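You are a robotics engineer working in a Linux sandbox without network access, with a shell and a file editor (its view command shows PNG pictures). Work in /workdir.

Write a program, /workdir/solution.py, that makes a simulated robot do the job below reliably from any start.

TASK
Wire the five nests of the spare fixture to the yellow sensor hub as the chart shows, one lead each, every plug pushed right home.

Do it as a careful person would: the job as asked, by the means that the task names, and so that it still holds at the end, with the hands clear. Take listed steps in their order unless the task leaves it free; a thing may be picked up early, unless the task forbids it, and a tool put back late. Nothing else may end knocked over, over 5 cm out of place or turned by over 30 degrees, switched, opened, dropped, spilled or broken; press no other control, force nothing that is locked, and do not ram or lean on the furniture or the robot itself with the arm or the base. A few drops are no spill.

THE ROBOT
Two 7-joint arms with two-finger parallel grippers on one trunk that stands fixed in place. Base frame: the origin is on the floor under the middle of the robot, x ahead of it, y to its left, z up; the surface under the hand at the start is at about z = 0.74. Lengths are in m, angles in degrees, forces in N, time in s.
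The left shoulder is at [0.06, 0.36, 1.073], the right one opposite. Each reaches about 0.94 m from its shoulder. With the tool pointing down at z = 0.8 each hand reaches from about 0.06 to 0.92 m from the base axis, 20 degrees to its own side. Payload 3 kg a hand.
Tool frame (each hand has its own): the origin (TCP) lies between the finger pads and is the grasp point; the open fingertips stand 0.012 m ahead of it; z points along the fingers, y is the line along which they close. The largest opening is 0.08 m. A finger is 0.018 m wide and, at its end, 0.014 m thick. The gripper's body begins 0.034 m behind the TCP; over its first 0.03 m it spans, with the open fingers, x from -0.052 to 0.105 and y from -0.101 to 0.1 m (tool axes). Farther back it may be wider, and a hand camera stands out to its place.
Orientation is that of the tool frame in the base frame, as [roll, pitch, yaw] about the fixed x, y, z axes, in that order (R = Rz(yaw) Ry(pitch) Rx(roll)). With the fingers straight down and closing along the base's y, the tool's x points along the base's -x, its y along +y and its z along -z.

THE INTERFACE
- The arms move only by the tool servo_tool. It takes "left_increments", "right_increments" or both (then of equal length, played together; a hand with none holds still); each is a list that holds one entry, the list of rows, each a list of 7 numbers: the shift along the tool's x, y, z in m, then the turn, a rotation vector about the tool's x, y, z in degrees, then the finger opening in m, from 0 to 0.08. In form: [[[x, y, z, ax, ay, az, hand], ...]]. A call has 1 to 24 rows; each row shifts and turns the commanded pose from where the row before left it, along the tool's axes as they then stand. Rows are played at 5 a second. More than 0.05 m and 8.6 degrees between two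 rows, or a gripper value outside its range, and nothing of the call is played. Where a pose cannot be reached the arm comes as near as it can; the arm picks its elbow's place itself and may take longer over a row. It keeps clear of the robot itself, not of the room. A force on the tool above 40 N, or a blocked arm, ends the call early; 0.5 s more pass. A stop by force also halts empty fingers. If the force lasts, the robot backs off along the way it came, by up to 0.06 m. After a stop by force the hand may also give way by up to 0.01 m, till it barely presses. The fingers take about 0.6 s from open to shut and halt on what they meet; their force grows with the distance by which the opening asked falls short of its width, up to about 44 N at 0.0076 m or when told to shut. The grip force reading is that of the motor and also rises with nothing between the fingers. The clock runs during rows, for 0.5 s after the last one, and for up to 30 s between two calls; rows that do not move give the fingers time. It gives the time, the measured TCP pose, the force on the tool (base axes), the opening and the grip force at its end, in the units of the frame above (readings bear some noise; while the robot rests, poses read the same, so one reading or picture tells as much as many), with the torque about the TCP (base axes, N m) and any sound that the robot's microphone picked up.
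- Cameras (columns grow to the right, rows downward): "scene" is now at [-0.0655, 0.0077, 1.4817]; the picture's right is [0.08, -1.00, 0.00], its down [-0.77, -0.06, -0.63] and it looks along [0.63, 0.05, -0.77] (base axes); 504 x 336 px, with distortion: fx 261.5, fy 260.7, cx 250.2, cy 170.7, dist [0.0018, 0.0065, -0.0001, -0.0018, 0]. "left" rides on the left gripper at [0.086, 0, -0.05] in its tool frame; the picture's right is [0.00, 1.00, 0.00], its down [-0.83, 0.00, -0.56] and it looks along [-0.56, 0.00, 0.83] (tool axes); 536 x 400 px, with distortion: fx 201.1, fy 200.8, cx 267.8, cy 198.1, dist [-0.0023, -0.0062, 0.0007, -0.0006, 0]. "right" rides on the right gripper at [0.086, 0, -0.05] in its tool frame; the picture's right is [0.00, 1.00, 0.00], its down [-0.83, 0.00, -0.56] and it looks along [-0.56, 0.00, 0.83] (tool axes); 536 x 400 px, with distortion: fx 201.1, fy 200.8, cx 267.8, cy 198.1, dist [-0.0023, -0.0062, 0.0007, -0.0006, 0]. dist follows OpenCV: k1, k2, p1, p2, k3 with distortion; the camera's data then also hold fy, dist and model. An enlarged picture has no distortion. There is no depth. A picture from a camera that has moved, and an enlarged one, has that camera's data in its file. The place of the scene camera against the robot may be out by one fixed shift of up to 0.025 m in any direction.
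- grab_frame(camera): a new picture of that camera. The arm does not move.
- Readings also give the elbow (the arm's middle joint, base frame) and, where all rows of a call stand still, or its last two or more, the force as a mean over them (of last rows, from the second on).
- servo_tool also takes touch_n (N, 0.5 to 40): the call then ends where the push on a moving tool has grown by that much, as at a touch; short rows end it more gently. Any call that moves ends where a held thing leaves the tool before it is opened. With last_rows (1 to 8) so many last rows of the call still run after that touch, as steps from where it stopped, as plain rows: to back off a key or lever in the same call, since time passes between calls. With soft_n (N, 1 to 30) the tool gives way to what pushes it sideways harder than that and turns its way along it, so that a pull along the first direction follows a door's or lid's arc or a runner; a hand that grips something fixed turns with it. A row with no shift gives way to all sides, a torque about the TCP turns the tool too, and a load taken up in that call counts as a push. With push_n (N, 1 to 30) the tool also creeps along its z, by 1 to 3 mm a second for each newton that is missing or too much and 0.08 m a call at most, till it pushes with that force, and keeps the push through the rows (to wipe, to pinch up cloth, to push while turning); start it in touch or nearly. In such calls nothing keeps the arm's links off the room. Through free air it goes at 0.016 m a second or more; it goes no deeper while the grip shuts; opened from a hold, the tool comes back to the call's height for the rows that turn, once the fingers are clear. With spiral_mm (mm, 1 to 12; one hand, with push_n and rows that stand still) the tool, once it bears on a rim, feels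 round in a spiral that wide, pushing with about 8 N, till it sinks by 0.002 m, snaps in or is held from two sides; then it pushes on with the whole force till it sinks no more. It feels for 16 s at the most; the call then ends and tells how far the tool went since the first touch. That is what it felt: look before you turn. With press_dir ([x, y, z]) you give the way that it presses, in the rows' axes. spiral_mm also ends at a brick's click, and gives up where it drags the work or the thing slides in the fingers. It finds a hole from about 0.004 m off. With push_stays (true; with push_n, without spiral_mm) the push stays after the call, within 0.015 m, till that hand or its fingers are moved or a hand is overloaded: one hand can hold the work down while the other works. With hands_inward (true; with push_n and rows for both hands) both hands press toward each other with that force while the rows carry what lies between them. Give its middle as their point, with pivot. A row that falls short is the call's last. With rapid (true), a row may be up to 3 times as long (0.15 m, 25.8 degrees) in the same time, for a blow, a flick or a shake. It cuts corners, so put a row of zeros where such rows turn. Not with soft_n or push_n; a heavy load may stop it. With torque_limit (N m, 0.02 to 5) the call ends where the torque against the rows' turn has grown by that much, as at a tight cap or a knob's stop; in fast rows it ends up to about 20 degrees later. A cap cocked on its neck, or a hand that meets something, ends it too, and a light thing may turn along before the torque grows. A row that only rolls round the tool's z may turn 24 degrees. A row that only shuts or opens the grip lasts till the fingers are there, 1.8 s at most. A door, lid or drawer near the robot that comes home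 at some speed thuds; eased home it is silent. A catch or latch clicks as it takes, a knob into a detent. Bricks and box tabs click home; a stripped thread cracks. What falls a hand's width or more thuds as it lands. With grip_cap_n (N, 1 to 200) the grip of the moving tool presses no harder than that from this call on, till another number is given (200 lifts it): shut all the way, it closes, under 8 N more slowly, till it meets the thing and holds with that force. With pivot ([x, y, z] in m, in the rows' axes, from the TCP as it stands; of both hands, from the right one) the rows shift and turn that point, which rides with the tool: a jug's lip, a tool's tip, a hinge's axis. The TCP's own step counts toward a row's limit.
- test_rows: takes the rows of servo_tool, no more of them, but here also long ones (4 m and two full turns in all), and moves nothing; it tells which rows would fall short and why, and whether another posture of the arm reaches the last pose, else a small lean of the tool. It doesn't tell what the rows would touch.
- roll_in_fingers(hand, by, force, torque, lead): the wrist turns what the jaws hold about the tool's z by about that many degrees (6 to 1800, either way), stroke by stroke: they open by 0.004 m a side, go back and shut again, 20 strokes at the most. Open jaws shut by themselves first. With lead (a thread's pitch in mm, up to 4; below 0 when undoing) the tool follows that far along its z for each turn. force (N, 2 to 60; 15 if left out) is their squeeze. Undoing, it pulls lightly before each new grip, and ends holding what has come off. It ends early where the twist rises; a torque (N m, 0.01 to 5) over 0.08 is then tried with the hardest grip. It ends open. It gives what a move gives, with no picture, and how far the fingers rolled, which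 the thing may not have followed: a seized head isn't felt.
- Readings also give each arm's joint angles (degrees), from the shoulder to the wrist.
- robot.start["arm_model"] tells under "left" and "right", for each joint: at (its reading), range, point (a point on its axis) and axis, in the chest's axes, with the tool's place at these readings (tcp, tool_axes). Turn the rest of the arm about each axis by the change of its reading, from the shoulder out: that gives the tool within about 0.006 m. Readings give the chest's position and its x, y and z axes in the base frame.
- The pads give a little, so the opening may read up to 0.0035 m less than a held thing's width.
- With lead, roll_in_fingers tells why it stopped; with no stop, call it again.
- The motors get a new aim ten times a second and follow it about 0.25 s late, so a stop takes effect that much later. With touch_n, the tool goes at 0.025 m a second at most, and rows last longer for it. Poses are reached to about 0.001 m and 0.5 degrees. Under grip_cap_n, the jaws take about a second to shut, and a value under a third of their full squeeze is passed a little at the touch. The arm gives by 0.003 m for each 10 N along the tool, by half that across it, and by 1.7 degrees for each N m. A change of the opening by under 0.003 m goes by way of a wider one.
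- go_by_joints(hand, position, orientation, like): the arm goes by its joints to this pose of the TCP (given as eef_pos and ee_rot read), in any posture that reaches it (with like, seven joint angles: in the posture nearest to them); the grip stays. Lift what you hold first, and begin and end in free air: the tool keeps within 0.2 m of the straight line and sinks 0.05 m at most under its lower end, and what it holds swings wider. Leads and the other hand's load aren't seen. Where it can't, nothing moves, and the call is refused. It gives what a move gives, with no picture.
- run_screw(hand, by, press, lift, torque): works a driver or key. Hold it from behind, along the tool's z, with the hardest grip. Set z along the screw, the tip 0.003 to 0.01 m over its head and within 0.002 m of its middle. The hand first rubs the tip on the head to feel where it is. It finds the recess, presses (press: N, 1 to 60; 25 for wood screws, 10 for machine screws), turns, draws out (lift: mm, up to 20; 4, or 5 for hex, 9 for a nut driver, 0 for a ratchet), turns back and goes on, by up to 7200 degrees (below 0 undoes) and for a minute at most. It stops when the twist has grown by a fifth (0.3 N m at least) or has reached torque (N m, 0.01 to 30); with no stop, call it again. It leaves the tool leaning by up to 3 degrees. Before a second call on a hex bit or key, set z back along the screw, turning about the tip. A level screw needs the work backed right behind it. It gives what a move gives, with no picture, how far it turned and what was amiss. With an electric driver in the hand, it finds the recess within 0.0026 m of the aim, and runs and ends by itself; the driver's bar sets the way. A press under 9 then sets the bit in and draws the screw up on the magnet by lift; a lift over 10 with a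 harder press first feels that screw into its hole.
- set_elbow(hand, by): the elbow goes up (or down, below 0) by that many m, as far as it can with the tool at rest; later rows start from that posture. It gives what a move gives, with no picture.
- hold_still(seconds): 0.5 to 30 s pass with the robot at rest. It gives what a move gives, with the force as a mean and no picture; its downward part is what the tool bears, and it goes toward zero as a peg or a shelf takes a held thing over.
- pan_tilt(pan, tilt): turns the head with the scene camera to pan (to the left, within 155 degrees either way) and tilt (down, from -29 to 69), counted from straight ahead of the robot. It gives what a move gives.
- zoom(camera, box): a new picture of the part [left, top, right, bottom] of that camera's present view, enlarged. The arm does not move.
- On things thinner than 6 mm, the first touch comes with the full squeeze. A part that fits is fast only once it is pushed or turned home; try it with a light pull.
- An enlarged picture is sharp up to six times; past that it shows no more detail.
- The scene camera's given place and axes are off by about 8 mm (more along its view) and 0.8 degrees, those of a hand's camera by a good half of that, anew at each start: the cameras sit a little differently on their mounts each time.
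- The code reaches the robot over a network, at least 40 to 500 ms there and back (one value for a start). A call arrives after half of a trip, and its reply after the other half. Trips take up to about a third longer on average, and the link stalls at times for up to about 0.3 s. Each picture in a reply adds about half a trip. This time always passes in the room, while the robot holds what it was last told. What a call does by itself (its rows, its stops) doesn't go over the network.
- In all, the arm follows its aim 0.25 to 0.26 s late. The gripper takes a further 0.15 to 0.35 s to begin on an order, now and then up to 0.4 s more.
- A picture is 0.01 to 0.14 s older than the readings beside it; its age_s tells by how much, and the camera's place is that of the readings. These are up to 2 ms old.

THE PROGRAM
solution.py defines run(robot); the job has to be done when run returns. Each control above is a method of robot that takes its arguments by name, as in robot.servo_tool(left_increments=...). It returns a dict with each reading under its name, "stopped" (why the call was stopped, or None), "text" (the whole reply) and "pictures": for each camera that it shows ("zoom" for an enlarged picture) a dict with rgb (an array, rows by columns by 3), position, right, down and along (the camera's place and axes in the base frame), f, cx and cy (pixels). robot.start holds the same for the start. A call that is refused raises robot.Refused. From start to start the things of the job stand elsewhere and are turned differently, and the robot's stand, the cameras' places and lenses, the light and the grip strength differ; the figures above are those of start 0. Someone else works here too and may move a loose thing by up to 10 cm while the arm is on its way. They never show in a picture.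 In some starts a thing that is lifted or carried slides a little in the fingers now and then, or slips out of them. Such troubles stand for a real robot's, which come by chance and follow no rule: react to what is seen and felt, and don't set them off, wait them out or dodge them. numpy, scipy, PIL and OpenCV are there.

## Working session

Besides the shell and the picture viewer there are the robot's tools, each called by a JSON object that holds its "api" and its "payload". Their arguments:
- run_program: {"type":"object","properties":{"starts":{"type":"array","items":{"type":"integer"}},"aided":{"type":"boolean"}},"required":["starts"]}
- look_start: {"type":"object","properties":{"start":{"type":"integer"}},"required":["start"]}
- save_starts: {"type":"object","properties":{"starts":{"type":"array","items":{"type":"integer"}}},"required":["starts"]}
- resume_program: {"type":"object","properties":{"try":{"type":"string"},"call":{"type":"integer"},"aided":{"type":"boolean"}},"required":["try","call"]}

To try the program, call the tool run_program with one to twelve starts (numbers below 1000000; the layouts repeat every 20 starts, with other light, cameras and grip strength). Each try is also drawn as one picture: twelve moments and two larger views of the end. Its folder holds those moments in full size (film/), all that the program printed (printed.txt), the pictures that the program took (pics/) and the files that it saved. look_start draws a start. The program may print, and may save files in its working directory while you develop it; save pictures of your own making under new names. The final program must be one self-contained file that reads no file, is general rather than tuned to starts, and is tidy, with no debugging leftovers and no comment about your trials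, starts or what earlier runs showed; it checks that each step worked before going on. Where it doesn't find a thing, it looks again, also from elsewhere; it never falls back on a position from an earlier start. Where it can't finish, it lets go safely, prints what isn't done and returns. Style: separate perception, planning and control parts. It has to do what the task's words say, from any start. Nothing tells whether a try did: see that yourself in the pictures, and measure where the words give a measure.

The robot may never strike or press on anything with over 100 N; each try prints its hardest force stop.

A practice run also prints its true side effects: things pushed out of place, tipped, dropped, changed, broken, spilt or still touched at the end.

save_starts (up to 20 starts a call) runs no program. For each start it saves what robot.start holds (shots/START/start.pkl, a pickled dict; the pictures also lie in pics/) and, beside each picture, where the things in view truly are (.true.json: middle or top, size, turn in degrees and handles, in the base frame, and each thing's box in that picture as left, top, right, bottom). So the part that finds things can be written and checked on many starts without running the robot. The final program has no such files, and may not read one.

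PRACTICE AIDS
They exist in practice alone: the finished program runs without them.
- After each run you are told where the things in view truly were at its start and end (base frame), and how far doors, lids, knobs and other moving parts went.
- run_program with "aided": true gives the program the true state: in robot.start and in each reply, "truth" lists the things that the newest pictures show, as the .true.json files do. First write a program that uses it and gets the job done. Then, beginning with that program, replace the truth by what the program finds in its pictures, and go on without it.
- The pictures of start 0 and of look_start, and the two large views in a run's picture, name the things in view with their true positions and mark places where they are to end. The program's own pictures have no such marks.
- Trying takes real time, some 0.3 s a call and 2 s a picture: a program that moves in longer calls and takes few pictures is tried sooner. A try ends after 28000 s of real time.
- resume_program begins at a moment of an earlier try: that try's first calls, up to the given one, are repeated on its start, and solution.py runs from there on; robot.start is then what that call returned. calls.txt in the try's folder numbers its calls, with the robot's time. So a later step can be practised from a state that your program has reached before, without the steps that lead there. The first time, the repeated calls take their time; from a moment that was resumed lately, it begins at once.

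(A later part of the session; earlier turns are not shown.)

```bash
cd /workdir && cat src/2_plan.py src/3_ctl.py
```

```text
# ---------------------------------------------------------------------------------- planning

@dataclass
class Pose:
    """A tool pose: from fingers down it is turned by `yaw`, then the fingers lean along `lean`.

    `lean` is a level vector in degrees. The yaw is not wrapped: it says which way the wrist winds.
    """
    at: np.ndarray
    yaw: float = 0.0
    lean: np.ndarray = (0.0, 0.0, 0.0)

    def __post_init__(self):
        self.at, self.lean = np.array(self.at, float), np.array(self.lean, float)

    @classmethod
    def slanted(cls, at, yaw, slant):
        """Leaning away from the camera, so that a plug gripped at this slant is upright."""
        return cls(at, yaw, slant * level(yaw))

    @classmethod
    def from_axes(cls, at, axes, near_yaw):
        swing = np.cross(-UP, axes[:, 2])
        swing *= np.arctan2(np.linalg.norm(swing), -axes[2, 2]) / max(np.linalg.norm(swing), 1e-9)
        yaw = heading_of(Rotation.from_rotvec(-swing).apply(-axes[:, 0]))
        return cls(at, wrapped(yaw, near_yaw), np.degrees(np.cross(UP, swing)))

    @property
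    def axes(self):
        swing = Rotation.from_rotvec(np.cross(self.lean, UP), degrees=True)
        return (swing * Rotation.from_euler("z", self.yaw, degrees=True)).as_matrix() @ FINGERS_DOWN

    def placed(self, at):
        return Pose(at, self.yaw, self.lean)

    def shifted(self, by):
        return self.placed(self.at + by)

    def towards(self, other, share):
        return Pose(self.at + share * (other.at - self.at), self.yaw + share * (other.yaw - self.yaw),
                    self.lean + share * (other.lean - self.lean))

    def to_base(self, points):
        return self.at + np.asarray(points, float) @ self.axes.T

    def to_tool(self, points):
        return (np.asarray(points, float) - self.at) @ self.axes


@dataclass
class Block:
    """An obstacle that stands on the table: a rectangle in its own level frame, up to `top`."""
    origin: np.ndarray
    forward: np.ndarray
    along: tuple
    across: tuple
    top: float

    def distances(self, points):
        offsets = points - self.origin
        u, v = offsets @ self.forward, offsets @ np.cross(UP, self.forward)
        return np.max([self.along[0] - u, u - self.along[1], self.across[0] - v, v - self.across[1],
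                       points[..., 2] - self.top], axis=0)


@dataclass
class Bench:
    """Where the sockets and the chart are. Sockets 0 to 4 are the nests', 5 to 9 the hub's."""
    sockets: np.ndarray
    chart_foot: np.ndarray

    @property
    def forward(self):
        return unit(np.cross(self.sockets[0] - self.sockets[4], UP))

    @property
    def hub(self):
        return self.sockets[7]

    def fixture(self):
        """Plate, nest bodies, their two walls and the hub, measured from the middle nest's socket."""
        parts = (((-0.024, 0.170), (-0.230, 0.250), 0.011), ((-0.016, 0.166), (-0.204, 0.224), 0.035),
                 ((0.020, 0.064), (-0.204, 0.224), 0.059), ((0.122, 0.168), (-0.204, 0.224), 0.059),
                 ((-0.120, -0.068), (-0.135, 0.155), 0.035), ((-0.110, -0.080), (-0.152, 0.172), 0.008))
        return [Block(self.sockets[2], self.forward, along, across, TABLE_Z + height)
                for along, across, height in parts]

    def obstacles(self, filled=()):
        left, right = self.chart_foot
        half = np.linalg.norm(left - right) / 2 + 0.015
        chart = Block((left + right) / 2, unit(np.cross(left - right, UP)), (-0.015, 0.18), (-half, half),
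                      TABLE_Z + 0.28)
        plugs = [Block(self.sockets[socket], self.forward, (-0.012, 0.012), (-0.012, 0.012), TABLE_Z + 0.12)
                 for socket in filled]
        return self.fixture() + [chart] + plugs


def hand_points(opening):
    """Points on the fingers, the palm and the camera, in the tool's frame."""
    half = 500 * opening
    fingers = [(x, side * (half + y), z) for x in (-9, 0, 9) for side in (-1, 1)
               for y, z in ((0, 12), (7, 12), (14, 12), (15, 0), (20, -12), (27, -24), (34, -34))]
    palm = [(x, y, z) for y in np.linspace(-102, 102, 25) for x, z in ((-26, -50), (-16, -34), (16, -34), (26, -50))]
    camera = [(x, y, z) for y in (-16, 0, 16) for x, z in ((-52, -47), (-30, -47), (74, -61), (93, -47), (112, -72))]
    wrist = [(*(55 * way[:2]), z) for way in level(np.arange(0, 360, 30)) for z in (-110, -200)]
    return np.array(fingers + palm + camera + wrist, float) / 1000


def clearance(points, obstacles):
    return min(block.distances(points).min() for block in obstacles)


@dataclass
class Grasp:
    cost: float
    hand: str
    pose: Pose
    opening: float


def lying_block(plug):
    return Block(plug.middle, unit(plug.axis * [1, 1, 0]), (-0.02, 0.026), (-0.004, 0.004), TABLE_Z + 0.011)


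def grasp_on_table(hand, place, heading, tilt, opening):
    """The pose in which the fingertips rest on the table, on both sides of something at `place`."""
    pose = Pose(place, wrapped(heading, -60 * SIDE[hand]), tilt * level(heading + 90))
    lift = TABLE_Z - pose.to_base(hand_points(opening))[:, 2].min()
    return pose.shifted(lift * pose.axes[:, 2] / pose.axes[2, 2])


def plan_plug_grasp(hand, plug, obstacles, cable_at):
    """The cheapest grasp of a lying plug, with its tip toward the camera, or None."""
    grasps = []
    for behind, askew, tilt in product((0.036, 0.028, 0.020), (0, -12, 12, -24, 24), (0, -8, 8, -14, 14)):
        opening = 0.028 - 0.0005 * abs(tilt) + 0.00025 * abs(askew)
        pose = grasp_on_table(hand, plug.at(behind), heading_of(-plug.axis) + askew, tilt, opening)
        room = clearance(pose.to_base(hand_points(opening)), obstacles)
        if room > 0.0025 and pose.to_base([0, 0, 0.012])[2] < TABLE_Z + 0.0065 and within_reach(hand, pose):
            cost = (askew / 24) ** 2 + (tilt / 11) ** 2 + (0.036 - behind) / 0.04 + max(0.008 - room, 0) / 0.003
            swept = plane_grid(np.array([0, 0, 0.009]), (0.011, opening / 2 + 0.016), 0.002).reshape(-1, 3)
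            cost += min(60 * cable_at(pose.to_base(swept)).mean(), 4)
            grasps.append(Grasp(cost, hand, pose, opening))
    return min(grasps, key=lambda grasp: grasp.cost, default=None)


def plan_cable_grasp(hand, place, direction, obstacles):
    """The cheapest pinch of the cable where it runs through `place`, or None."""
    grasps, opening = [], 0.022
    for askew, raised in product((0, 180, -25, 25, 155, 205), (0, 0.002, 0.004)):
        pose = grasp_on_table(hand, place, heading_of(direction) + askew, 0, opening)
        pose = pose.shifted(max(place[2] - 0.007 + raised - TABLE_Z, 0) * UP)
        room = clearance(pose.shifted(0.003 * UP).to_base(hand_points(opening)), obstacles)
        if room > 0.0025 and within_reach(hand, pose):
            cost = abs(wrapped(2 * askew, 0)) / 50 + raised / 0.004 + max(0.012 - room, 0) / 0.005 \
                + (place[2] - TABLE_Z) / 0.02 + 3 * abs(direction[2]) + abs(pose.yaw + 60 * SIDE[hand]) / 180
            grasps.append(Grasp(cost, hand, pose, opening))
    return min(grasps, key=lambda grasp: grasp.cost, default=None)


def within_reach(hand, pose):
    """Whether the elbow is still a little bent in this pose."""
    x, y, z = pose.to_tool(SHOULDER[hand])
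    return np.hypot(np.hypot(x, y) - WRIST_ASIDE, z + WRIST_BEHIND) < ARM_LENGTH - 0.011


def laying_poses(bench, hand):
    """The way along which a hanging lead is laid out beside the fixture, trailing straight behind the fingers."""
    x, y = max(bench.hub[0] - 0.02, 0.47), np.clip(bench.hub[1] + 0.43 * SIDE[hand], -0.54, 0.54)
    return (Pose([min(x + 0.26, 0.76), y, TABLE_Z + 0.6], 0, 45 * level(0)),
            Pose([x + 0.1, y, TABLE_Z + 0.11]), Pose([x, y, TABLE_Z + 0.11]))


def looking_pose(place, yaw, slant, distance):
    """The pose in which the hand's camera looks at a place from this distance."""
    pose = Pose.slanted(place, yaw, slant)
    return pose.placed(pose.to_base(np.array([0.563, 0, -0.826]) * distance - [0.086, 0, -0.05]))


def park_pose(hand):
    return Pose([0.45, 0.5 * SIDE[hand], 1.1], -90 * SIDE[hand])


def survey_poses(hand, hub, spare):
    """Poses from which a hand's camera sees both rows of sockets; `spare` raises and shifts them."""
    side = SIDE[hand]
    middle = hub + [0.06, 0.04 * spare * side, 0.02 * spare]
    return [looking_pose(middle + [ahead, aside * side, 0], yaw * side, slant, 0.235) for yaw, slant, ahead, aside
            in ((-60, -15, 0, 0.03), (0, -24, 0, 0), (0, 5, 0.085, 0), (50, -34, 0, 0.03))]


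def inspection_poses(bench):
    """Hands and poses from which the seated plugs are seen from the side, over the cables."""
    middle = (bench.hub + bench.sockets[2]) / 2 + 0.02 * UP
    return [(hand, looking_pose(middle + [0, aside * SIDE[hand], 0], yaw * SIDE[hand], 10, 0.32))
            for yaw, aside in ((-20, 0.05), (-55, 0.07)) for hand in HANDS]


def plan_station(bench, hand):
    """Where a lead is handed over: on this hand's side, as far out as the other one reaches."""
    x = min(bench.hub[0] + 0.05, 0.58)
    across = np.sqrt(0.785 ** 2 - (x - SHOULDER[hand][0]) ** 2) - abs(SHOULDER[hand][1])
    return np.array([x, SIDE[hand] * across, 1.01])


def hold_pose(hand, station):
    """The pose, with the camera on top, from which a lead's far plug hangs near the station."""
    ahead = level(-50 * SIDE[hand])
    return Pose(station + 0.04 * ahead + 0.43 * UP, -230 * SIDE[hand], 70 * ahead)


def cable_side(hand, bench, socket):
    """On which side, along the tool's y, the cable is to pass the box that stands out of the palm.

    It is the side that faces the other hand at the socket; on the far side it would be hooked.
    """
    return SIDE[hand] * (1 if socket_yaw(hand, bench, socket) else -1)


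def hanging_plug(hold, side):
    """Where the far plug is expected. `side` is the cable's side, or 0 if picked off the table."""
    if side:
        return Plug(hold.to_base([0, 0.024 * side, -0.095]) - 0.417 * UP, -UP)
    return Plug(hold.to_base([0, 0, -0.013]) - 0.47 * UP, -UP)


def catch_pose(hand, plug, side, back=0.0, up=0.0, aside=0.0, retries=0):
    """The pose in which the fingers close on a hanging plug at a slant, or one short of it.

    A crooked plug gives way as the hand comes, so it is taken a little nearer to its tip.
    Each retry goes nearer still, and keeps the wrist farther from the cable.
    """
    yaw = -80 * SIDE[hand]
    ahead, across = level(yaw), side * level(yaw + 90)
    slant = np.clip(29 + np.degrees(np.arctan2(plug.axis @ ahead, -plug.axis[2])), 23 + 3 * retries, 58)
    body = plug.at(0.0405 - 0.008 * np.linalg.norm(plug.axis[:2]) - 0.0015 * retries)
    return Pose(body - (back + 0.001) * ahead + up * UP - aside * across, yaw, slant * ahead + 12 * across)


def release_pose(hand, plug):
    """The pose in which a plug picked off the table already stands much as it will hang."""
    return Pose.slanted(plug.middle + 0.022 * UP, -80 * SIDE[hand], 72)


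def halfway_pose(hand, station):
    """Between holding and catching, and to the hand's own side, so that the two pass each other."""
    return Pose(station + [0, 0.13 * SIDE[hand], 0.2], -155 * SIDE[hand], 48 * level(-60 * SIDE[hand]))


USUAL_GRIP = Plug(np.array([0.004, 0, 0.011]), unit([0.46, 0, 0.89]))


def slant_of(grip):
    return np.degrees(np.arctan2(grip.axis[0], grip.axis[2]))


def grip_is_good(grip):
    """Whether a plug that lies like this in the tool's frame can be pushed into a socket."""
    if grip is None:
        return False
    across_pads = grip.middle[0] - (grip.middle[2] - 0.003) * grip.axis[0] / grip.axis[2]
    return 14 < slant_of(grip) < 39 and 0.003 < grip.middle[2] < 0.018 and abs(across_pads) < 0.008


def socket_yaw(hand, bench, socket):
    """The hand stays outside the two rows, behind a nest or before the hub, if it reaches that far."""
    behind = Pose.slanted(bench.sockets[socket] + 0.18 * UP, -180 * SIDE[hand], 30)
    return behind.yaw if socket < 5 and within_reach(hand, behind) else 0


def plugging_pose(hand, grip, bench, socket):
    """The pose in which the held plug stands upright with its tip in the socket's mouth."""
    pose = Pose.slanted(bench.sockets[socket], socket_yaw(hand, bench, socket), min(slant_of(grip), 30))
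    return pose.placed(pose.to_base(-grip.at(0)))


def waiting_pose(hand, bench, sockets):
    """Where a hand keeps its plug, with the cable slack, while the other one works at its socket."""
    yaw = socket_yaw(hand, bench, sockets[hand])
    place = [bench.sockets[sockets[hand]][0], bench.sockets[sockets[OTHER[hand]]][1] + 0.21 * SIDE[hand], 0.95]
    return Pose.slanted(place - 0.02 * level(yaw), yaw, 12)


def exit_poses(start):
    """Poses from which to rise off a plug: with the palm's box level or lowered, cables slide off it."""
    place = start.at - 0.02 * level(start.yaw) + 0.035 * UP
    return [Pose.slanted(place, start.yaw + turn, slant) for turn, slant in ((0, 0), (40, -20), (-40, -20), (0, 25))]


def share_sockets(bench, ends):
    """Which hand takes which of two sockets, so that the arms do not cross."""
    return dict(zip(HANDS, sorted(ends, key=lambda socket: -bench.sockets[socket][1])))


def wiring_order(bench, pairs):
    """First the nests that must be reached across the hub, then the others from the middle outward."""
    def rank(ends):
        yaws = [socket_yaw(hand, bench, socket) for hand, socket in share_sockets(bench, ends).items()]
        return any(yaws), abs(ends[0] - 1.9)

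    return sorted(pairs, key=rank)


# ----------------------------------------------------------------------------------- control

class Arms:
    """Smooth moves of one or both tools, and their readings."""

    MAX_ROWS, ROW_TIME, ROW_TURN = 24, 0.2, 8.2
    FELL_SHORT = "out of reach"
    PARK_JOINTS = np.array([-6, -25, -11, 139, -5, 65, -105])

    def __init__(self, robot):
        self.robot, self.reading = robot, robot.start
        self.opening = dict.fromkeys(HANDS, 0.08)
        self.pose = {hand: self.measured(hand, 0) for hand in HANDS}
        self.sounds, self.last_stop = [], None

    def measured(self, hand, near_yaw):
        axes = Rotation.from_euler("xyz", self.reading[hand + "_ee_rot"], degrees=True).as_matrix()
        return Pose.from_axes(self.reading[hand + "_eef_pos"], axes, near_yaw)

    def gap(self, hand):
        return self.reading[hand + "_finger_gap"]

    def holds(self, hand):
        return self.opening[hand] == 0 and self.gap(hand) > 0.001

    def holds_plug(self, hand):
        """Whether the fingers are shut on a plug's body, rather than on its tail or the cable."""
        return self.holds(hand) and 0.0115 < self.gap(hand) < 0.0165

    def note(self, reading):
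        """Keep a reply. Gives why its call ended early, or None."""
        self.reading = reading
        self.sounds += [line for line in reading["text"].splitlines() if line.startswith("heard")]
        return reading["stopped"] or (self.FELL_SHORT if self.FELL_SHORT in reading["text"] else None)

    def count(self, sound):
        return sum(line.count(sound) for line in self.sounds)

    def rest(self, seconds=0.5):
        """Wait, then take the measured poses as those that the next rows start from."""
        self.note(self.robot.hold_still(seconds=seconds))
        self.pose = {hand: self.measured(hand, self.pose[hand].yaw) for hand in HANDS}

    def play(self, rows, **options):
        increments = {hand + "_increments": [np.asarray(rows[hand], float).tolist()] for hand in rows}
        return self.note(self.robot.servo_tool(**increments, **options))

    def rows(self, hand, start, goal, shares):
        path = [start.towards(goal, share) for share in shares]
        return np.array([[*a.to_tool(b.at), *Rotation.from_matrix(a.axes.T @ b.axes).as_rotvec(degrees=True),
                          self.opening[hand]] for a, b in zip(path, path[1:])])

    def glide(self, goals, speed, **options):
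        """Move toward the goals, easing in and out. Gives why the move ended early, or None."""
        starts, needed = dict(self.pose), 2
        for hand, goal in goals.items():
            rows = self.rows(hand, starts[hand], goal, np.linspace(0, 1, 13))
            needed = max(needed, 24 * np.linalg.norm(rows[:, :3], axis=1).max() / (speed * self.ROW_TIME),
                         24 * np.linalg.norm(rows[:, 3:6], axis=1).max() / self.ROW_TURN)
        calls = int(np.ceil(needed / self.MAX_ROWS))
        time = np.linspace(0, 1, int(np.ceil(needed / calls)) + 1)
        for call in range(calls):
            shares = (call + time - np.sin(2 * np.pi * time) / (2 * np.pi)) / calls
            stop = self.play({hand: self.rows(hand, starts[hand], goal, shares) for hand, goal in goals.items()},
                             **options)
            for hand, goal in goals.items():
                self.pose[hand] = starts[hand].towards(goal, shares.mean() if stop else shares[-1])
            if stop:
                self.rest()
                return stop
        return None

    def attempt(self, goals, speed=0.24, opening=None, **options):
        """Take the hands to their goals, in up to three goes if an arm lags. Tells whether they got there."""
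        self.opening.update(opening or {})
        for _ in range(3):
            self.last_stop = self.glide(goals, speed, **options)
            if self.last_stop != self.FELL_SHORT:
                break
        return not self.last_stop

    def move(self, goals, *args, **options):
        if not self.attempt(goals, *args, **options):
            raise Trouble(f"a move ended early: {self.last_stop}")

    def grip(self, hand, opening):
        self.opening[hand] = opening
        self.play({hand: [[0, 0, 0, 0, 0, 0, opening]] * 3})

    def press(self, hand, newtons, **options):
        """Push straight down, with the tool otherwise standing still."""
        down = (-UP @ self.pose[hand].axes).tolist()
        self.play({hand: [[0, 0, 0, 0, 0, 0, self.opening[hand]]] * 8}, push_n=newtons, press_dir=down, **options)
        self.rest()

    def meets_pull(self, hand, newtons):
        """Pull upward, first taking off any load. Tells whether what the tool holds stays put."""
        limit = self.pose[hand].at[2] + 0.002
        for _ in range(6):
            if not self.attempt({hand: self.pose[hand].shifted(0.003 * UP)}, 0.003, touch_n=newtons):
                return True
            self.rest()
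            if self.pose[hand].at[2] > limit:
                break
        return False

    def rise(self, hand, height, **options):
        pose = self.pose[hand]
        return pose.at[2] > height - 0.005 or self.attempt({hand: pose.placed([*pose.at[:2], height])}, **options)

    def park(self, *hands):
        """Take empty hands up and out to their own sides, and unwind the arms there."""
        for hand in hands:
            self.rise(hand, 1.03)
        self.attempt({hand: park_pose(hand) for hand in hands}, opening=dict.fromkeys(hands, 0.08))
        for hand in hands:
            if abs(self.reading[hand + "_joint angles"] - self.PARK_JOINTS).max() > 15:
                goal = park_pose(hand)
                turn = Rotation.from_matrix(goal.axes).as_euler("xyz", degrees=True)
                with suppress(self.robot.Refused):
                    self.note(self.robot.go_by_joints(hand=hand, position=goal.at.tolist(), orientation=turn.tolist(),
                                                      like=self.PARK_JOINTS.tolist()))
                    self.pose[hand] = goal
                    self.rest()
```

```bash
cd /workdir && cat src/4_job.py
```

```text
# ----------------------------------------------------------------------------------- the job

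def survey(arms, cameras):
    """Find the sockets and read the chart. Gives the bench and the pairs of sockets to join."""
    arms.park(*HANDS)
    hub = find_hub(cameras.frame("scene"))
    for pan, tilt in ((0, 50), (15, 55), (-15, 45)):
        if hub is None:
            cameras.turn_head(pan, tilt)
            hub = find_hub(cameras.frame("scene"))
    if hub is None:
        raise Trouble("the hub is not to be seen")
    sockets = measure_sockets(arms, cameras, hub)
    forward = unit(np.cross(sockets[0] - sockets[4], UP))
    cameras.errors["scene"][:3] = cameras.whole("scene").axes @ ((sockets[7] - 0.009 * forward - hub) * [1, 1, 0])
    lines, foot = study_chart(arms, cameras, sockets[2])
    return Bench(sockets, foot), [(nest, 5 + socket) for nest, socket in lines]


def measure_sockets(arms, cameras, hub):
    sightings = []
    for spare in (0, 1, 2):
        for hand in HANDS:
            for pose in survey_poses(hand, hub, spare):
                arms.attempt({hand: pose})
                arms.rest(0.7)
                view = cameras.frame(hand)
                sightings.append((hand, view, find_rings(view, hub + [0.06, 0, 0])))
            arms.park(hand)
        found = locate_sockets(sightings, hub)
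        if found:
            cameras.errors.update(found[1])
            return found[0]
    raise Trouble("the sockets are not to be seen")


def study_chart(arms, cameras, middle_nest):
    """The chart's lines, and the two ends of its lower edge."""
    for camera, shift in product(("scene", *HANDS), (0, 0.12, -0.12)):
        middle = middle_nest + [0.27, shift, 0.1]
        if camera in HANDS:
            arms.park(OTHER[camera])
            arms.attempt({camera: looking_pose(middle, 0, 20, 0.45)})
            arms.rest()
        view = cameras.around(camera, middle, (0.05, 0.26, 0.13)).upright()
        flat = chart_homography(view.rgb)
        if flat is None:
            continue
        corners = chart_corners(flat) - [view.picture["cx"], view.picture["cy"]]
        rays = corners / view.picture["f"] @ view.axes[:2] + view.axes[2]
        view = cameras.zoom(camera, view.eye + rays, 1.05).upright()
        flat = chart_homography(view.rgb)
        lines = None if flat is None else read_chart(view.rgb, flat)
        if lines:
            return lines, view.on_table(chart_corners(flat)[:2])
    raise Trouble("the chart cannot be read")


class Wiring:
    """Wires one pair of sockets after another, choosing each step from what the hands hold."""

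    MAX_TROUBLES, MAX_CATCHES = 20, 3

    def __init__(self, arms, cameras, bench, pairs):
        self.arms, self.cameras, self.bench = arms, cameras, bench
        self.pairs = wiring_order(bench, pairs)
        self.filled, self.raised = set(), set()
        self.grips = {}
        self.missed = []
        self.sockets = self.station = None
        self.troubles = self.catches = self.pops = self.shortfall = 0

    def unfinished(self):
        return [ends for ends in self.pairs if not self.filled.issuperset(ends)]

    def holders(self):
        """The hands that hold something. `grips` keeps those whose plug lies fit for a socket."""
        self.arms.rest()
        self.grips = {hand: grip for hand, grip in self.grips.items() if self.arms.holds_plug(hand)}
        return [hand for hand in HANDS if self.arms.holds(hand)]

    def wire_all(self):
        while self.unfinished():
            self.join(max(self.unfinished(), key=lambda ends: len(self.filled.intersection(ends))))
            if self.arms.count("pop") > self.pops or not self.unfinished():
                self.inspect()

    def join(self, ends):
        self.sockets = share_sockets(self.bench, ends)
        while not self.filled.issuperset(ends):
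            try:
                self.next_step()
            except (Trouble, self.arms.robot.Refused) as trouble:
                print(f"{names(ends)}: {trouble}")
                self.troubles += 1
                if self.troubles >= self.MAX_TROUBLES:
                    raise Trouble("too many steps have failed") from trouble

    def next_step(self):
        holders = self.holders()
        loose = [hand for hand in HANDS if self.sockets[hand] not in self.filled]
        raised = [hand for hand in HANDS if self.sockets[hand] in self.raised]
        if raised:
            self.unplug(raised[0])
        elif len(loose) == 1 and loose[0] in self.grips:
            self.plug_in(loose[0])
        elif len(loose) == 1:
            self.unplug(OTHER[loose[0]])
        elif not holders:
            self.pick()
        elif len(holders) == 1 and (self.catches >= self.MAX_CATCHES or not self.arms.holds_plug(holders[0])):
            self.lay_down(holders[0])
        elif len(holders) == 1:
            self.hold_up(holders[0])
            self.catch(OTHER[holders[0]])
        elif len(self.grips) < 2:
            self.hand_over(min(HANDS, key=lambda hand: (hand in self.grips, self.arms.gap(hand))))
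        else:
            hand = min(HANDS, key=self.sockets.get)
            self.carry(hand)
            self.plug_in(hand)

    def inspect(self):
        """Look at the seated plugs, and strike out those that are no longer right home."""
        doubtful, faults = set(self.filled), {}
        self.pops = self.arms.count("pop")
        for hand, pose in inspection_poses(self.bench):
            if not doubtful:
                break
            self.arms.attempt({hand: pose})
            self.arms.rest()
            for socket in sorted(doubtful):
                mouth = self.bench.sockets[socket]
                state = socket_state(self.cameras.around(hand, mouth + 0.02 * UP, (0.02, 0.02, 0.03)), mouth)
                if state == "home":
                    doubtful.remove(socket)
                elif state:
                    faults[socket] = state
            self.arms.park(hand)
        self.filled -= doubtful.intersection(faults)
        self.raised |= {socket for socket in doubtful if faults.get(socket) == "raised"}

    def let_go(self):
        """Put down whatever the hands still hold."""
        holders = self.holders()
        if len(holders) == 2:
            self.hand_over(holders.pop())
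        for hand in holders:
            if self.filled.isdisjoint(self.sockets.values()):
                self.lay_down(hand)
            else:
                self.put_down(hand, Pose(self.bench.hub + [-0.07, 0, 0.076], self.arms.pose[hand].yaw))

    # Taking a lead from the table

    def table_views(self, by_hand):
        """For each hand, a view of the table on its side and the part of it to search."""
        views = {}
        for hand in HANDS:
            inner = self.bench.hub[1] + 0.12 * SIDE[hand]
            middle = np.array([self.bench.hub[0] + 0.11, (inner + 0.62 * SIDE[hand]) / 2, TABLE_Z])
            reach = (0.24, abs(middle[1] - inner))
            if by_hand:
                self.arms.attempt({hand: looking_pose(middle, -90 * SIDE[hand], -22, 0.45)})
                self.arms.rest()
            view = self.cameras.around(hand if by_hand else "scene", middle, (0.2, reach[1] - 0.03, 0))
            views[hand] = view, middle, reach
            if by_hand:
                self.arms.park(hand)
        return views

    def misses_at(self, place):
        return sum(np.linalg.norm(place - missed) < 0.03 for missed in self.missed)

    def pick(self):
        """Take a lead by a plug, the one next to the fixture first; else lay one out anew."""
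        self.arms.park(*HANDS)
        obstacles, choices = self.bench.obstacles(self.filled), []
        self.catches = self.shortfall = 0
        for by_hand in (False, True):
            views = self.table_views(by_hand)
            for hand, (view, middle, reach) in views.items():
                for plug in find_lying_plugs(view, middle, reach):
                    grasp = plan_plug_grasp(hand, plug, obstacles, view.cable_at)
                    misses, distance = self.misses_at(plug.middle), abs(plug.middle[1] - self.bench.hub[1])
                    if grasp and misses < 2:
                        choices.append((0.3 * grasp.cost + 3 * misses + 4 * distance, plug, grasp))
            if choices:
                break
        else:
            return self.lay_out_anew(views, obstacles)
        _, plug, grasp = min(choices, key=lambda choice: choice[0])
        self.missed.append(plug.middle)
        self.station = plan_station(self.bench, grasp.hand)
        self.take_plug(plug, grasp, obstacles)
        self.lift(grasp.hand)
        self.missed.pop()

    def take_plug(self, plug, grasp, obstacles):
        arms, hand = self.arms, grasp.hand
        above = Pose(grasp.pose.at, grasp.pose.yaw)
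        arms.move({hand: above.shifted(0.27 * UP)}, opening={hand: 0.08})
        arms.move({hand: above.shifted(0.1 * UP)})
        arms.rest()
        view = self.cameras.around(hand, plug.middle, (0.07, 0.07, 0))
        seen = find_lying_plugs(view, plug.middle, (0.06, 0.06))
        grasps = [plan_plug_grasp(hand, near, obstacles + [lying_block(other) for other in seen if other is not near],
                                  view.cable_at) for near in seen]
        grasp = min(filter(None, grasps), key=lambda grasp: grasp.cost, default=None)
        if grasp is None or grasp.cost > 4 * self.misses_at(plug.middle):
            raise Trouble("from close by, the plug is gone or has no room round it")
        self.close_on_table(grasp, 0.001)
        if not arms.holds_plug(hand):
            arms.grip(hand, grasp.opening)
            raise Trouble("the fingers did not close on a lying plug")

    def close_on_table(self, grasp, lowest):
        """Lower the fingertips to this height over the table, or till they touch it, and shut them."""
        arms, hand, pose = self.arms, grasp.hand, grasp.pose
        arms.move({hand: pose.shifted(0.06 * UP)}, opening={hand: grasp.opening})
        arms.move({hand: pose.shifted(0.022 * UP)}, 0.1)
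        for height, speed in ((0.006, 0.015), (lowest, 0.005)):
            arms.rest()
            if not arms.attempt({hand: pose.shifted(height * UP)}, speed, touch_n=3):
                if arms.pose[hand].at[2] > pose.at[2] + 0.0058:
                    raise Trouble("the hand touched something above the table")
                arms.move({hand: arms.pose[hand].shifted(0.0006 * UP)})
                break
        arms.grip(hand, 0)
        arms.rest()

    def lay_out_anew(self, views, obstacles):
        """Pinch a loose cable, lift its lead and lay it down where there is room."""
        arms, places = self.arms, []
        for hand, (view, middle, reach) in views.items():
            grid = plane_grid(middle, reach, 0.004).reshape(-1, 3)
            for place in grid[view.cable_at(grid) & view.shows(grid)]:
                if place[0] < self.bench.hub[0] + 0.25:
                    room = min(clearance(place, obstacles), 0.1) - max(0.46 - place[0], 0)
                    places.append((self.misses_at(place) * 0.1 - room, hand, place))
        if not places:
            raise Trouble("no loose lead is to be seen")
        _, hand, place = min(places, key=lambda choice: choice[0])
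        self.missed.append(place)
        views = []
        for yaw, slant in ((-90, -10), (-30, -10), (-150, -10), (-90, -45)):
            arms.attempt({hand: looking_pose(place, yaw * SIDE[hand], slant, 0.33)})
            arms.rest()
            views.append(self.cameras.around(hand, place + 0.03 * UP, (0.08, 0.08, 0.03)))
        grasps = [plan_cable_grasp(hand, *piece, obstacles) for piece in find_cable(views, place, 0.08)]
        grasp = min(filter(None, grasps), default=None,
                    key=lambda grasp: grasp.cost + 2 * self.misses_at(grasp.pose.at))
        if grasp is None:
            raise Trouble("the cable has no room round it")
        self.missed.append(grasp.pose.at)
        arms.move({hand: grasp.pose.placed([*grasp.pose.at[:2], 1.0])}, opening={hand: grasp.opening})
        self.close_on_table(grasp, -0.004)
        if not arms.holds(hand):
            raise Trouble("the fingers missed the cable")
        self.lift(hand)
        self.lay_down(hand)

    def lift(self, hand):
        """Raise a lead till it hangs free. One that is caught fast is put back."""
        arms, start = self.arms, self.arms.pose[hand]
        top = Pose([min(start.at[0], 0.6), start.at[1], TABLE_Z + 0.54], start.yaw, 25 * level(0))
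        for goal in (start.shifted(0.1 * UP), top):
            if not arms.attempt({hand: goal}, 0.1, touch_n=5):
                if not arms.holds(hand):
                    raise Trouble("the lead has slipped out")
                arms.attempt({hand: start.shifted(0.02 * UP)}, 0.1)
                arms.grip(hand, 0.03)
                raise Trouble("the lead is caught fast")

    def lay_down(self, hand):
        *way, above = laying_poses(self.bench, hand)
        self.arms.park(OTHER[hand])
        for pose in way:
            self.arms.move({hand: pose}, 0.12)
        self.put_down(hand, above)

    def put_down(self, hand, above):
        """Set a plug down on the table. A cable is let go while it hangs, so that no loop gets round a finger."""
        arms = self.arms
        arms.move({hand: above}, 0.12)
        if arms.gap(hand) > 0.008:
            arms.attempt({hand: above.shifted(-0.095 * UP)}, 0.025, touch_n=2.5)
        arms.grip(hand, 0.03)
        arms.rest(1)
        arms.attempt({hand: arms.pose[hand].shifted(0.015 * UP - 0.05 * level(above.yaw))}, 0.05)
        arms.park(hand)

    # Getting both plugs into the fingers at the right slant

    def expected_plug(self, holder):
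        side = cable_side(holder, self.bench, self.sockets[holder]) if holder in self.grips else 0
        return hanging_plug(hold_pose(holder, self.station), side)

    def hold_up(self, hand):
        """Let the lead hang from this hand at the station."""
        arms, goal = self.arms, hold_pose(hand, self.station)
        if np.linalg.norm(arms.pose[hand].at - goal.at) > 0.05:
            arms.park(OTHER[hand])
            if arms.pose[hand].at[2] < TABLE_Z + 0.4:
                self.lift(hand)
            arms.move({hand: goal}, 0.12)

    def sight_plug(self, hand, side, retries):
        """Roughly where the far plug hangs. A loop in the cable makes it hang higher."""
        usual = self.expected_plug(OTHER[hand]).middle
        looks = [(self.shortfall, 0.12, 0.04, 0.02), (0.09, 0.12, 0.04, 0.02), (0, 0.16, 0.02, -0.04),
                 (0.09, 0.16, 0.02, -0.04), (0, 0.16, 0.1, 0.07), (0.17, 0.14, 0.04, 0.02)]
        for higher, *offsets in looks[retries:] + looks[:retries]:
            place = usual + higher * UP
            self.arms.move({hand: catch_pose(hand, Plug(place, -UP), side, *offsets)}, opening={hand: 0.08})
            self.arms.rest(1)
            plug = find_hanging_plug(self.cameras.frame(hand), place, 0.09, 2)
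            if plug:
                return plug.middle
        raise Trouble("no plug hangs at the station")

    def steady_plug(self, hand, place):
        """The hanging plug, once it has stopped swinging."""
        plugs = []
        for look in range(14):
            self.arms.rest((0.5, 0.85)[look % 2] if look < 6 else 2 + 0.35 * (look % 2))
            reach = 0.03 if plugs else 0.045
            plug = find_hanging_plug(self.cameras.around(hand, place, (0.015, 0.015, reach + 0.025)), place, reach, 12)
            if plug:
                plugs.append(plug)
                place = np.mean([plug.middle for plug in plugs[-4:]], axis=0)
                if len(plugs) > 2 and np.ptp([plug.middle for plug in plugs[-3:]], axis=0).max() < 0.005:
                    place = np.mean([plug.middle for plug in plugs[-3:]], axis=0)
                    break
            elif look > len(plugs) + 2:
                break
        if len(plugs) < 3 or np.ptp([plug.middle for plug in plugs[-3:]], axis=0).max() > 0.025:
            raise Trouble("from close by, no plug is seen to hang still")
        return Plug(place, unit(np.median([plug.axis for plug in plugs[-5:]], axis=0)))

    def catch(self, hand):
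        """Take the hanging plug at a slant, and measure how it lies in the fingers."""
        arms, side, retries = self.arms, cable_side(hand, self.bench, self.sockets[hand]), self.catches
        self.catches += 1
        if retries:
            arms.park(hand)
        place = self.sight_plug(hand, side, retries)
        close_by = catch_pose(hand, Plug(place, -UP), side, 0.07, 0.015, 0.022)
        arms.move({hand: close_by}, 0.15)
        plug = self.steady_plug(hand, place)
        arms.move({hand: catch_pose(hand, plug, side, aside=0.022, retries=retries)}, 0.08)
        arms.move({hand: catch_pose(hand, plug, side, retries=retries)}, 0.03, opening={hand: 0.032})
        arms.grip(hand, 0)
        arms.rest()
        grip = find_held_plug([self.cameras.in_fingers(hand)])
        if not (arms.holds_plug(hand) and grip_is_good(grip)):
            arms.grip(hand, 0.08)
            arms.attempt({hand: close_by}, 0.08)
            raise Trouble("the caught plug does not lie well in the fingers")
        self.grips[hand], self.catches = grip, 0
        self.shortfall = max(plug.middle[2] - self.expected_plug(OTHER[hand]).middle[2] - 0.025, 0)

    def hand_over(self, hand):
        """Let go of this hand's plug, so that it hangs from the other hand."""
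        arms, holder = self.arms, OTHER[hand]
        arms.move({each: halfway_pose(each, self.station) for each in HANDS})
        if holder in self.grips and not arms.holds_plug(holder):
            raise Trouble("the caught plug has slid in the fingers")
        slack = self.shortfall + 0.09 * sum(not arms.holds_plug(each) for each in HANDS)
        release = release_pose(hand, self.expected_plug(holder)).shifted(min(slack, 0.15) * UP)
        arms.move({holder: hold_pose(holder, self.station), hand: release})
        if not arms.holds(holder):
            raise Trouble("the upper plug has slipped out")
        arms.grip(hand, 0.026)
        arms.rest(1.5)
        arms.grip(hand, 0.08)

    # Plugging

    def carry(self, first):
        """Bring the first plug over its socket, and the second to where it waits."""
        arms, second = self.arms, OTHER[first]
        goals = {first: plugging_pose(first, self.grips[first], self.bench, self.sockets[first]).shifted(0.15 * UP),
                 second: waiting_pose(second, self.bench, self.sockets)}
        arms.move({hand: goals[hand].towards(arms.pose[hand], 0.5).placed(
            self.station + [0, 0.13 * SIDE[hand], 0.17]) for hand in HANDS})
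        arms.move({hand: Pose.slanted([*goal.at[:2], 1.07], goal.yaw, 10) for hand, goal in goals.items()})
        arms.move(goals)

    def plug_in(self, hand):
        """Push the held plug home, try it by a light pull and let go of it."""
        arms, socket, grip = self.arms, self.sockets[hand], self.grips[hand]
        for spiral, known in ((4, grip), (6, None), (8, None)):
            views = []
            for height in (0.13, 0.06):
                arms.move({hand: plugging_pose(hand, grip, self.bench, socket).shifted(height * UP)}, 0.15)
                arms.rest()
                views.append(self.cameras.in_fingers(hand))
            grip = find_held_plug(views, known)
            if not (arms.holds(hand) and grip_is_good(grip)):
                break
            if self.push_home(hand, plugging_pose(hand, grip, self.bench, socket), spiral):
                pops = arms.count("pop")
                self.withdraw(hand)
                if arms.count("pop") > pops and arms.holds(OTHER[hand]):
                    raise Trouble("the plug was pulled out again")
                return self.filled.add(socket)
        del self.grips[hand]
        arms.rise(hand, 0.96)
        raise Trouble("the plug does not go home" if grip_is_good(grip) else "the plug has shifted in the fingers")

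    def push_home(self, hand, mouth, spiral):
        """Press till the latch snaps. Tells whether the plug is in and withstands a light pull."""
        arms, snaps = self.arms, self.arms.count("snap")

        def depth():
            return mouth.at[2] - arms.pose[hand].at[2]

        arms.move({hand: mouth.shifted(0.015 * UP)}, 0.06)
        for height in (0.005, 0.003):
            arms.rest()
            arms.attempt({hand: mouth.shifted(height * UP)}, 0.025, touch_n=4)
        arms.press(hand, 22, spiral_mm=spiral)
        if arms.count("snap") == snaps and depth() > 0.003:
            arms.attempt({hand: mouth.shifted(-depth() * UP)}, 0.01, touch_n=8)
            arms.press(hand, 30)
        if depth() < (0.007 if arms.count("snap") > snaps else PIN_LENGTH - 0.0005):
            return False
        if not arms.meets_pull(hand, 3.5):
            return False
        arms.press(hand, 18)
        return True

    def withdraw(self, hand):
        """Let go of a seated plug and rise. If a cable holds the hand back, try another way out."""
        arms = self.arms
        arms.grip(hand, 0.028)
        seat = arms.pose[hand]
        clear = seat.shifted(-0.03 * seat.axes[:, 2] - 0.015 * level(seat.yaw))
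        if not arms.attempt({hand: clear}, 0.05, touch_n=6):
            arms.rise(hand, seat.at[2] + 0.06, speed=0.05, touch_n=6)
        for low in exit_poses(clear):
            arms.attempt({hand: low}, 0.05, touch_n=4)
            if arms.rise(hand, 1.05, speed=0.05, touch_n=4):
                break
            arms.attempt({hand: arms.pose[hand].placed(low.at)}, 0.05)
        arms.park(hand)

    def unplug(self, hand):
        """Take a plug out of its socket again, to start afresh with it."""
        arms, other, socket = self.arms, OTHER[hand], self.sockets[hand]
        if arms.holds(other):
            arms.move({other: waiting_pose(other, self.bench, self.sockets)})
        else:
            arms.park(other)
        seat = plugging_pose(hand, USUAL_GRIP, self.bench, socket).shifted(-PIN_LENGTH * UP)
        side = cable_side(hand, self.bench, socket) * seat.axes[:, 1]
        outside = seat.shifted(0.035 * (UP - level(seat.yaw)))
        arms.rise(hand, 1.0)
        arms.move({hand: outside.shifted(0.2 * UP)}, opening={hand: 0.036})
        arms.move({hand: outside.shifted(0.06 * UP)}, 0.15)
        arms.rest()
        for goal in (outside, seat.shifted(0.01 * UP - 0.008 * side), seat):
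            arms.move({hand: goal}, 0.05, touch_n=8)
        arms.grip(hand, 0)
        self.raised.discard(socket)
        if not arms.holds_plug(hand):
            if not arms.holds(hand):
                self.filled.discard(socket)
            self.withdraw(hand)
            raise Trouble("the fingers did not close on a seated plug")
        self.filled.discard(socket)
        arms.move({hand: seat.shifted(0.03 * UP)}, 0.03)
        arms.rise(hand, 0.96, speed=0.1, touch_n=5)
        grip = find_held_plug([self.cameras.in_fingers(hand)])
        if grip_is_good(grip):
            self.grips[hand] = grip


def names(ends):
    return f"nest {ends[0] + 1} to hub {'ABCDE'[ends[1] - 5]}"


def run(robot):
    arms, wiring = Arms(robot), None
    cameras = Cameras(robot, arms)
    try:
        wiring = Wiring(arms, cameras, *survey(arms, cameras))
        wiring.wire_all()
        print("All five leads are wired.")
    except (Trouble, robot.Refused) as trouble:
        left = ", ".join(map(names, wiring.unfinished())) if wiring else "all five leads"
        print(f"Giving up, as {trouble}. Not done: {left}.")
        with suppress(Trouble, robot.Refused):
            if wiring:
                wiring.let_go()
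    arms.park(*HANDS)
```

```bash
cd /workdir && cat src/dev.py; cat show.sh; cat mont.py; cat lib.py; cat src/x3.py; ls runs | tail -30
```

```text
# ---- development wrapper (not part of the solution)
import sys as _sys, pickle as _pickle, traceback as _tb, os as _os, builtins as _bi
def log(*a):
    with open('log.txt','a') as f: _bi.print(*a,file=f)
def print(*a): log('PRINT',*a); _bi.print(*a)
def mm(x): return np.round(np.array(x,float)*1000,1).tolist()
_SPY=None
class Spy:
    def __init__(s,r): s._r=r; s.start=r.start; s.Refused=r.Refused; s.n=0; s.truth=None; s.state=None; s.last=''; _os.makedirs('p',exist_ok=True)
    def __getattr__(s,name):
        def call(**kw):
            f=_sys._getframe(1); tags=[]
            while f and f.f_code.co_name not in('run',): 
                if f.f_code.co_name[0]!='<': tags.append(f.f_code.co_name)
                f=f.f_back
            tag='/'.join(t for t in tags[::-1] if t not in('play','move','attempt','join','next_step','frame','zoom','around','wire_all','main'))
            try: r=getattr(s._r,name)(**kw)
            except Exception as e: log('REFUSED',name,tag,e); raise
            s.n+=1
            if name in('zoom','grab_frame'):
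                p=list(r['pictures'].values())[0]; s.truth=r.get('truth')
                fn=f"p/{s.n:04d}_{tag.replace('/','-')[-40:]}_{kw.get('camera')}"; s.last=fn[2:6]
                cv2.imwrite(fn+'.png',p['rgb'][:,:,::-1])
                _pickle.dump(dict(cam={k:v for k,v in p.items() if k!='rgb'},truth=s.truth,state=s.state),open(fn+'.pkl','wb'))
                return r
            s.state={k:v for k,v in r.items() if k not in('pictures','text','truth')}
            hs=[h for h in HANDS if h+'_increments' in kw or kw.get('hand')==h]
            opt={k:v for k,v in kw.items() if 'increments' not in k and k not in('press_dir','position','orientation','like')}
            if 'time_s' in r and name!='hold_still':
                log(f"#{s.n} t{r['time_s']} {tag} {name if name!='servo_tool' else ''}{opt or ''}",*[f"{h[0].upper()}{len(kw.get(h+'_increments',[[]])[0])} {[int(round(v*1000)) for v in r[h+'_eef_pos']]} F{[round(v) for v in r[h+'_wrist_force']]} g{r[h+'_finger_gap']*1000:.1f} J{[int(v) for v in r[h+'_joint angles']]}".replace(', ',',') for h in hs])
            for l in r['text'].split('\n'):
                if not l.startswith(('stops so far','time_s','left_','right_','chest','head pan','left joints','right joints')): log('   TEXT',l.replace('the force on the tool changed by as much as was asked; the commanded pose now lies on the row\'s line, as far along as the tool got','touch'))
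            return r
        return call
def true_plugs(): return [t for t in _SPY.truth or [] if t['name']=='sensor plug']
def _err(q):
    T=true_plugs()
    if not T: return ''
    t=min(T,key=lambda t:np.linalg.norm(t['centre']-q.at(.028))); return f"err{mm(q.at(.028)-t['centre'])}"
def _hook(name,after):
    f=globals()[name]
    def g(*a,**k):
        r=f(*a,**k); after(r,*a); return r
    globals()[name]=g
_hook('find_lying_plugs',lambda r,v,around,reach:log(' LYING',_SPY.last,len(r),'of',len([t for t in true_plugs() if (abs(np.array(t['centre'])-around)[:2]<reach).all() and t['centre'][2]<.76]),[f"{[int(x) for x in mm(q.middle[:2])]} h{heading_of(q.axis):.0f} {_err(q)}" for q in r]))
_hook('find_hanging_plug',lambda r,v,around,reach,slack:log(' HANG',_SPY.last,r and f"{mm(r.middle)} {_err(r)} ax{np.round(r.axis[:2],2).tolist()}"+(f" exp{mm(around)}" if slack<5 else ''),'' if r else [(t['centre'],t['tilt']) for t in true_plugs() if np.linalg.norm(t['centre']-around)<.15]))
def _held(r,views,*a):
    st=_SPY.state; out=''
    h=min(HANDS,key=lambda h:np.linalg.norm(np.array(st[h+'_eef_pos'])-_SPY.eye))
    R=Rotation.from_euler('xyz',st[h+'_ee_rot'],degrees=True).as_matrix(); o=np.array(st[h+'_eef_pos'])
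    if true_plugs():
        t=min(true_plugs(),key=lambda t:np.linalg.norm(t['centre']-o)); out=f"true {mm((t['centre']-o)@R)} tilt {t['tilt']}"
    log(' HELD',_SPY.last,h,r and f"{mm(r.at(.028))} slant {slant_of(r):.1f} tilt {np.degrees(np.arccos(-(R@r.axis)[2])):.0f}",out)
_hook('find_held_plug',_held)
def _cal(r,*a):
    log(' CAL',r and (mm(r[0][[2,7]]),{h:(mm(e[:3]),np.degrees(e[3:]).round(2).tolist()) for h,e in r[1].items()}),[len(s[2]) for s in a[0]])
    if r: _pickle.dump(r,open('cal.pkl','wb'))
_hook('locate_sockets',_cal)
_hook('read_chart',lambda r,*a:log(' CHART',_SPY.last,r))
_hook('survey',lambda r,*a:(log(' BENCH',mm(r[0].chart_foot),mm(a[1].errors['scene'][:3])),_pickle.dump((r[0].sockets,r[0].chart_foot,a[1].errors),open('bench.pkl','wb'))))
_zoom=Cameras.zoom
def zoom(self,*a):
    v=_zoom(self,*a); _SPY.eye=v.eye; return v
Cameras.zoom=zoom
main=run
def run(robot):
    global _SPY
    _SPY=Spy(robot)
    try: main(_SPY)
    except Exception: log(_tb.format_exc()); _bi.print(_tb.format_exc()[-300:])
    log('END',_SPY.state and _SPY.state['time_s'])
_hook('find_cable',lambda r,*a:log(' CABLE',_SPY.last,len(r),mm(a[1]),r and (mm(np.min([x[0] for x in r],0)),mm(np.max([x[0] for x in r],0)))))
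_hook('socket_state',lambda r,v,m:log(' HOME',_SPY.last,r,[int(x) for x in mm(m[:2])],[t['centre'][2] for t in true_plugs() if np.linalg.norm((t['centre']-m)[:2])<.01]))
#!/bin/bash
# show.sh RUN FROM TO : compact log between two call numbers
awk -v a=$2 -v b=$3 '/^#/{n=substr($1,2)+0} n>=a&&n<=b' runs/$1/log.txt | grep -v "stops so far" | sed -e 's/; the commanded pose is now the measured one//' -e "s/'//g" | cut -c1-${4:-190}
import sys,cv2,numpy as np
def mont(files,out,cols=3,scale=1.0):
    ims=[cv2.imread(f) if isinstance(f,str) else f for f in files]
    ims=[cv2.resize(i,None,fx=scale,fy=scale,interpolation=cv2.INTER_CUBIC if scale>1 else cv2.INTER_AREA) for i in ims]
    H=max(i.shape[0] for i in ims);W=max(i.shape[1] for i in ims)
    R=(len(ims)+cols-1)//cols
    c=np.zeros((R*H,min(cols,len(ims))*W,3),np.uint8)
    for k,i in enumerate(ims):
        y,x=(k//cols)*H,(k%cols)*W
        c[y:y+i.shape[0],x:x+i.shape[1]]=i
        if isinstance(files[k],str): cv2.putText(c,files[k].split('/')[-1][:-4],(x+3,y+14),0,.45,(0,0,255),1)
    cv2.imwrite(out,c)
if __name__=='__main__':
    mont(sys.argv[3:],'/workdir/tmp/m.png',int(sys.argv[1]),float(sys.argv[2]))
import pickle,glob,time,sys
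exec(''.join(open(f'/workdir/src/{n}.py').read() for n in('0_head','1_perc','2_plan')))
def old(f):
    d=pickle.load(open(f,'rb')); return list(d['pictures'].values())[0],d
def new(f):
    f=f[:-4]; d=pickle.load(open(f+'.pkl','rb')); p=dict(d['cam'],rgb=cv2.imread(f+'.png')[:,:,::-1].copy()); return p,d
def mm(x): return np.round(np.array(x,float)*1000,1).tolist()
np.set_printoptions(suppress=True,linewidth=170,precision=4)
def T(d): return [t for t in d['truth'] if t['name']=='sensor plug']
def tc(q): return q.at(.028)
def in_tool(p,st,h):
    R=Rotation.from_euler('xyz',st[h+'_ee_rot'],degrees=True).as_matrix(); o=np.array(st[h+'_eef_pos'])
    return dict(p,position=(p['position']-o)@R,**{k:p[k]@R for k in('right','down','along')}),R,o
def draw(v,plugs,cols=((0,0,255),(0,255,0),(255,0,0)),im=None):
    im=v.rgb[:,:,::-1].copy() if im is None else im
    for q,c in zip(plugs,cols):
        for u in v.project(plug_outline(q,v.eye)[0]): cv2.circle(im,tuple(np.round(u*16).astype(int).tolist()),20,c,-1,cv2.LINE_AA,4)
    return im
from mont import mont

def run(robot):
    robot.start=robot.hold_still(seconds=.5)
    A=Arms(robot); A.opening={'left':0,'right':.028}; A.pose['right']=A.measured('right',180)
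    W=Wiring(A,None,None,[]); W.withdraw('right')
023_start70
023_start71
023_start72
023_start74
023_start76
023_start77
024_start81
024_start82
024_start83
024_start84
024_start88
024_start90
024_start91
024_start93
024_start95
024_start97
024_start98
024_start99
025_start102
025_start109
025_start111
025_start113
025_start80
025_start85
025_start86
025_start87
025_start89
025_start92
025_start94
025_start96
```

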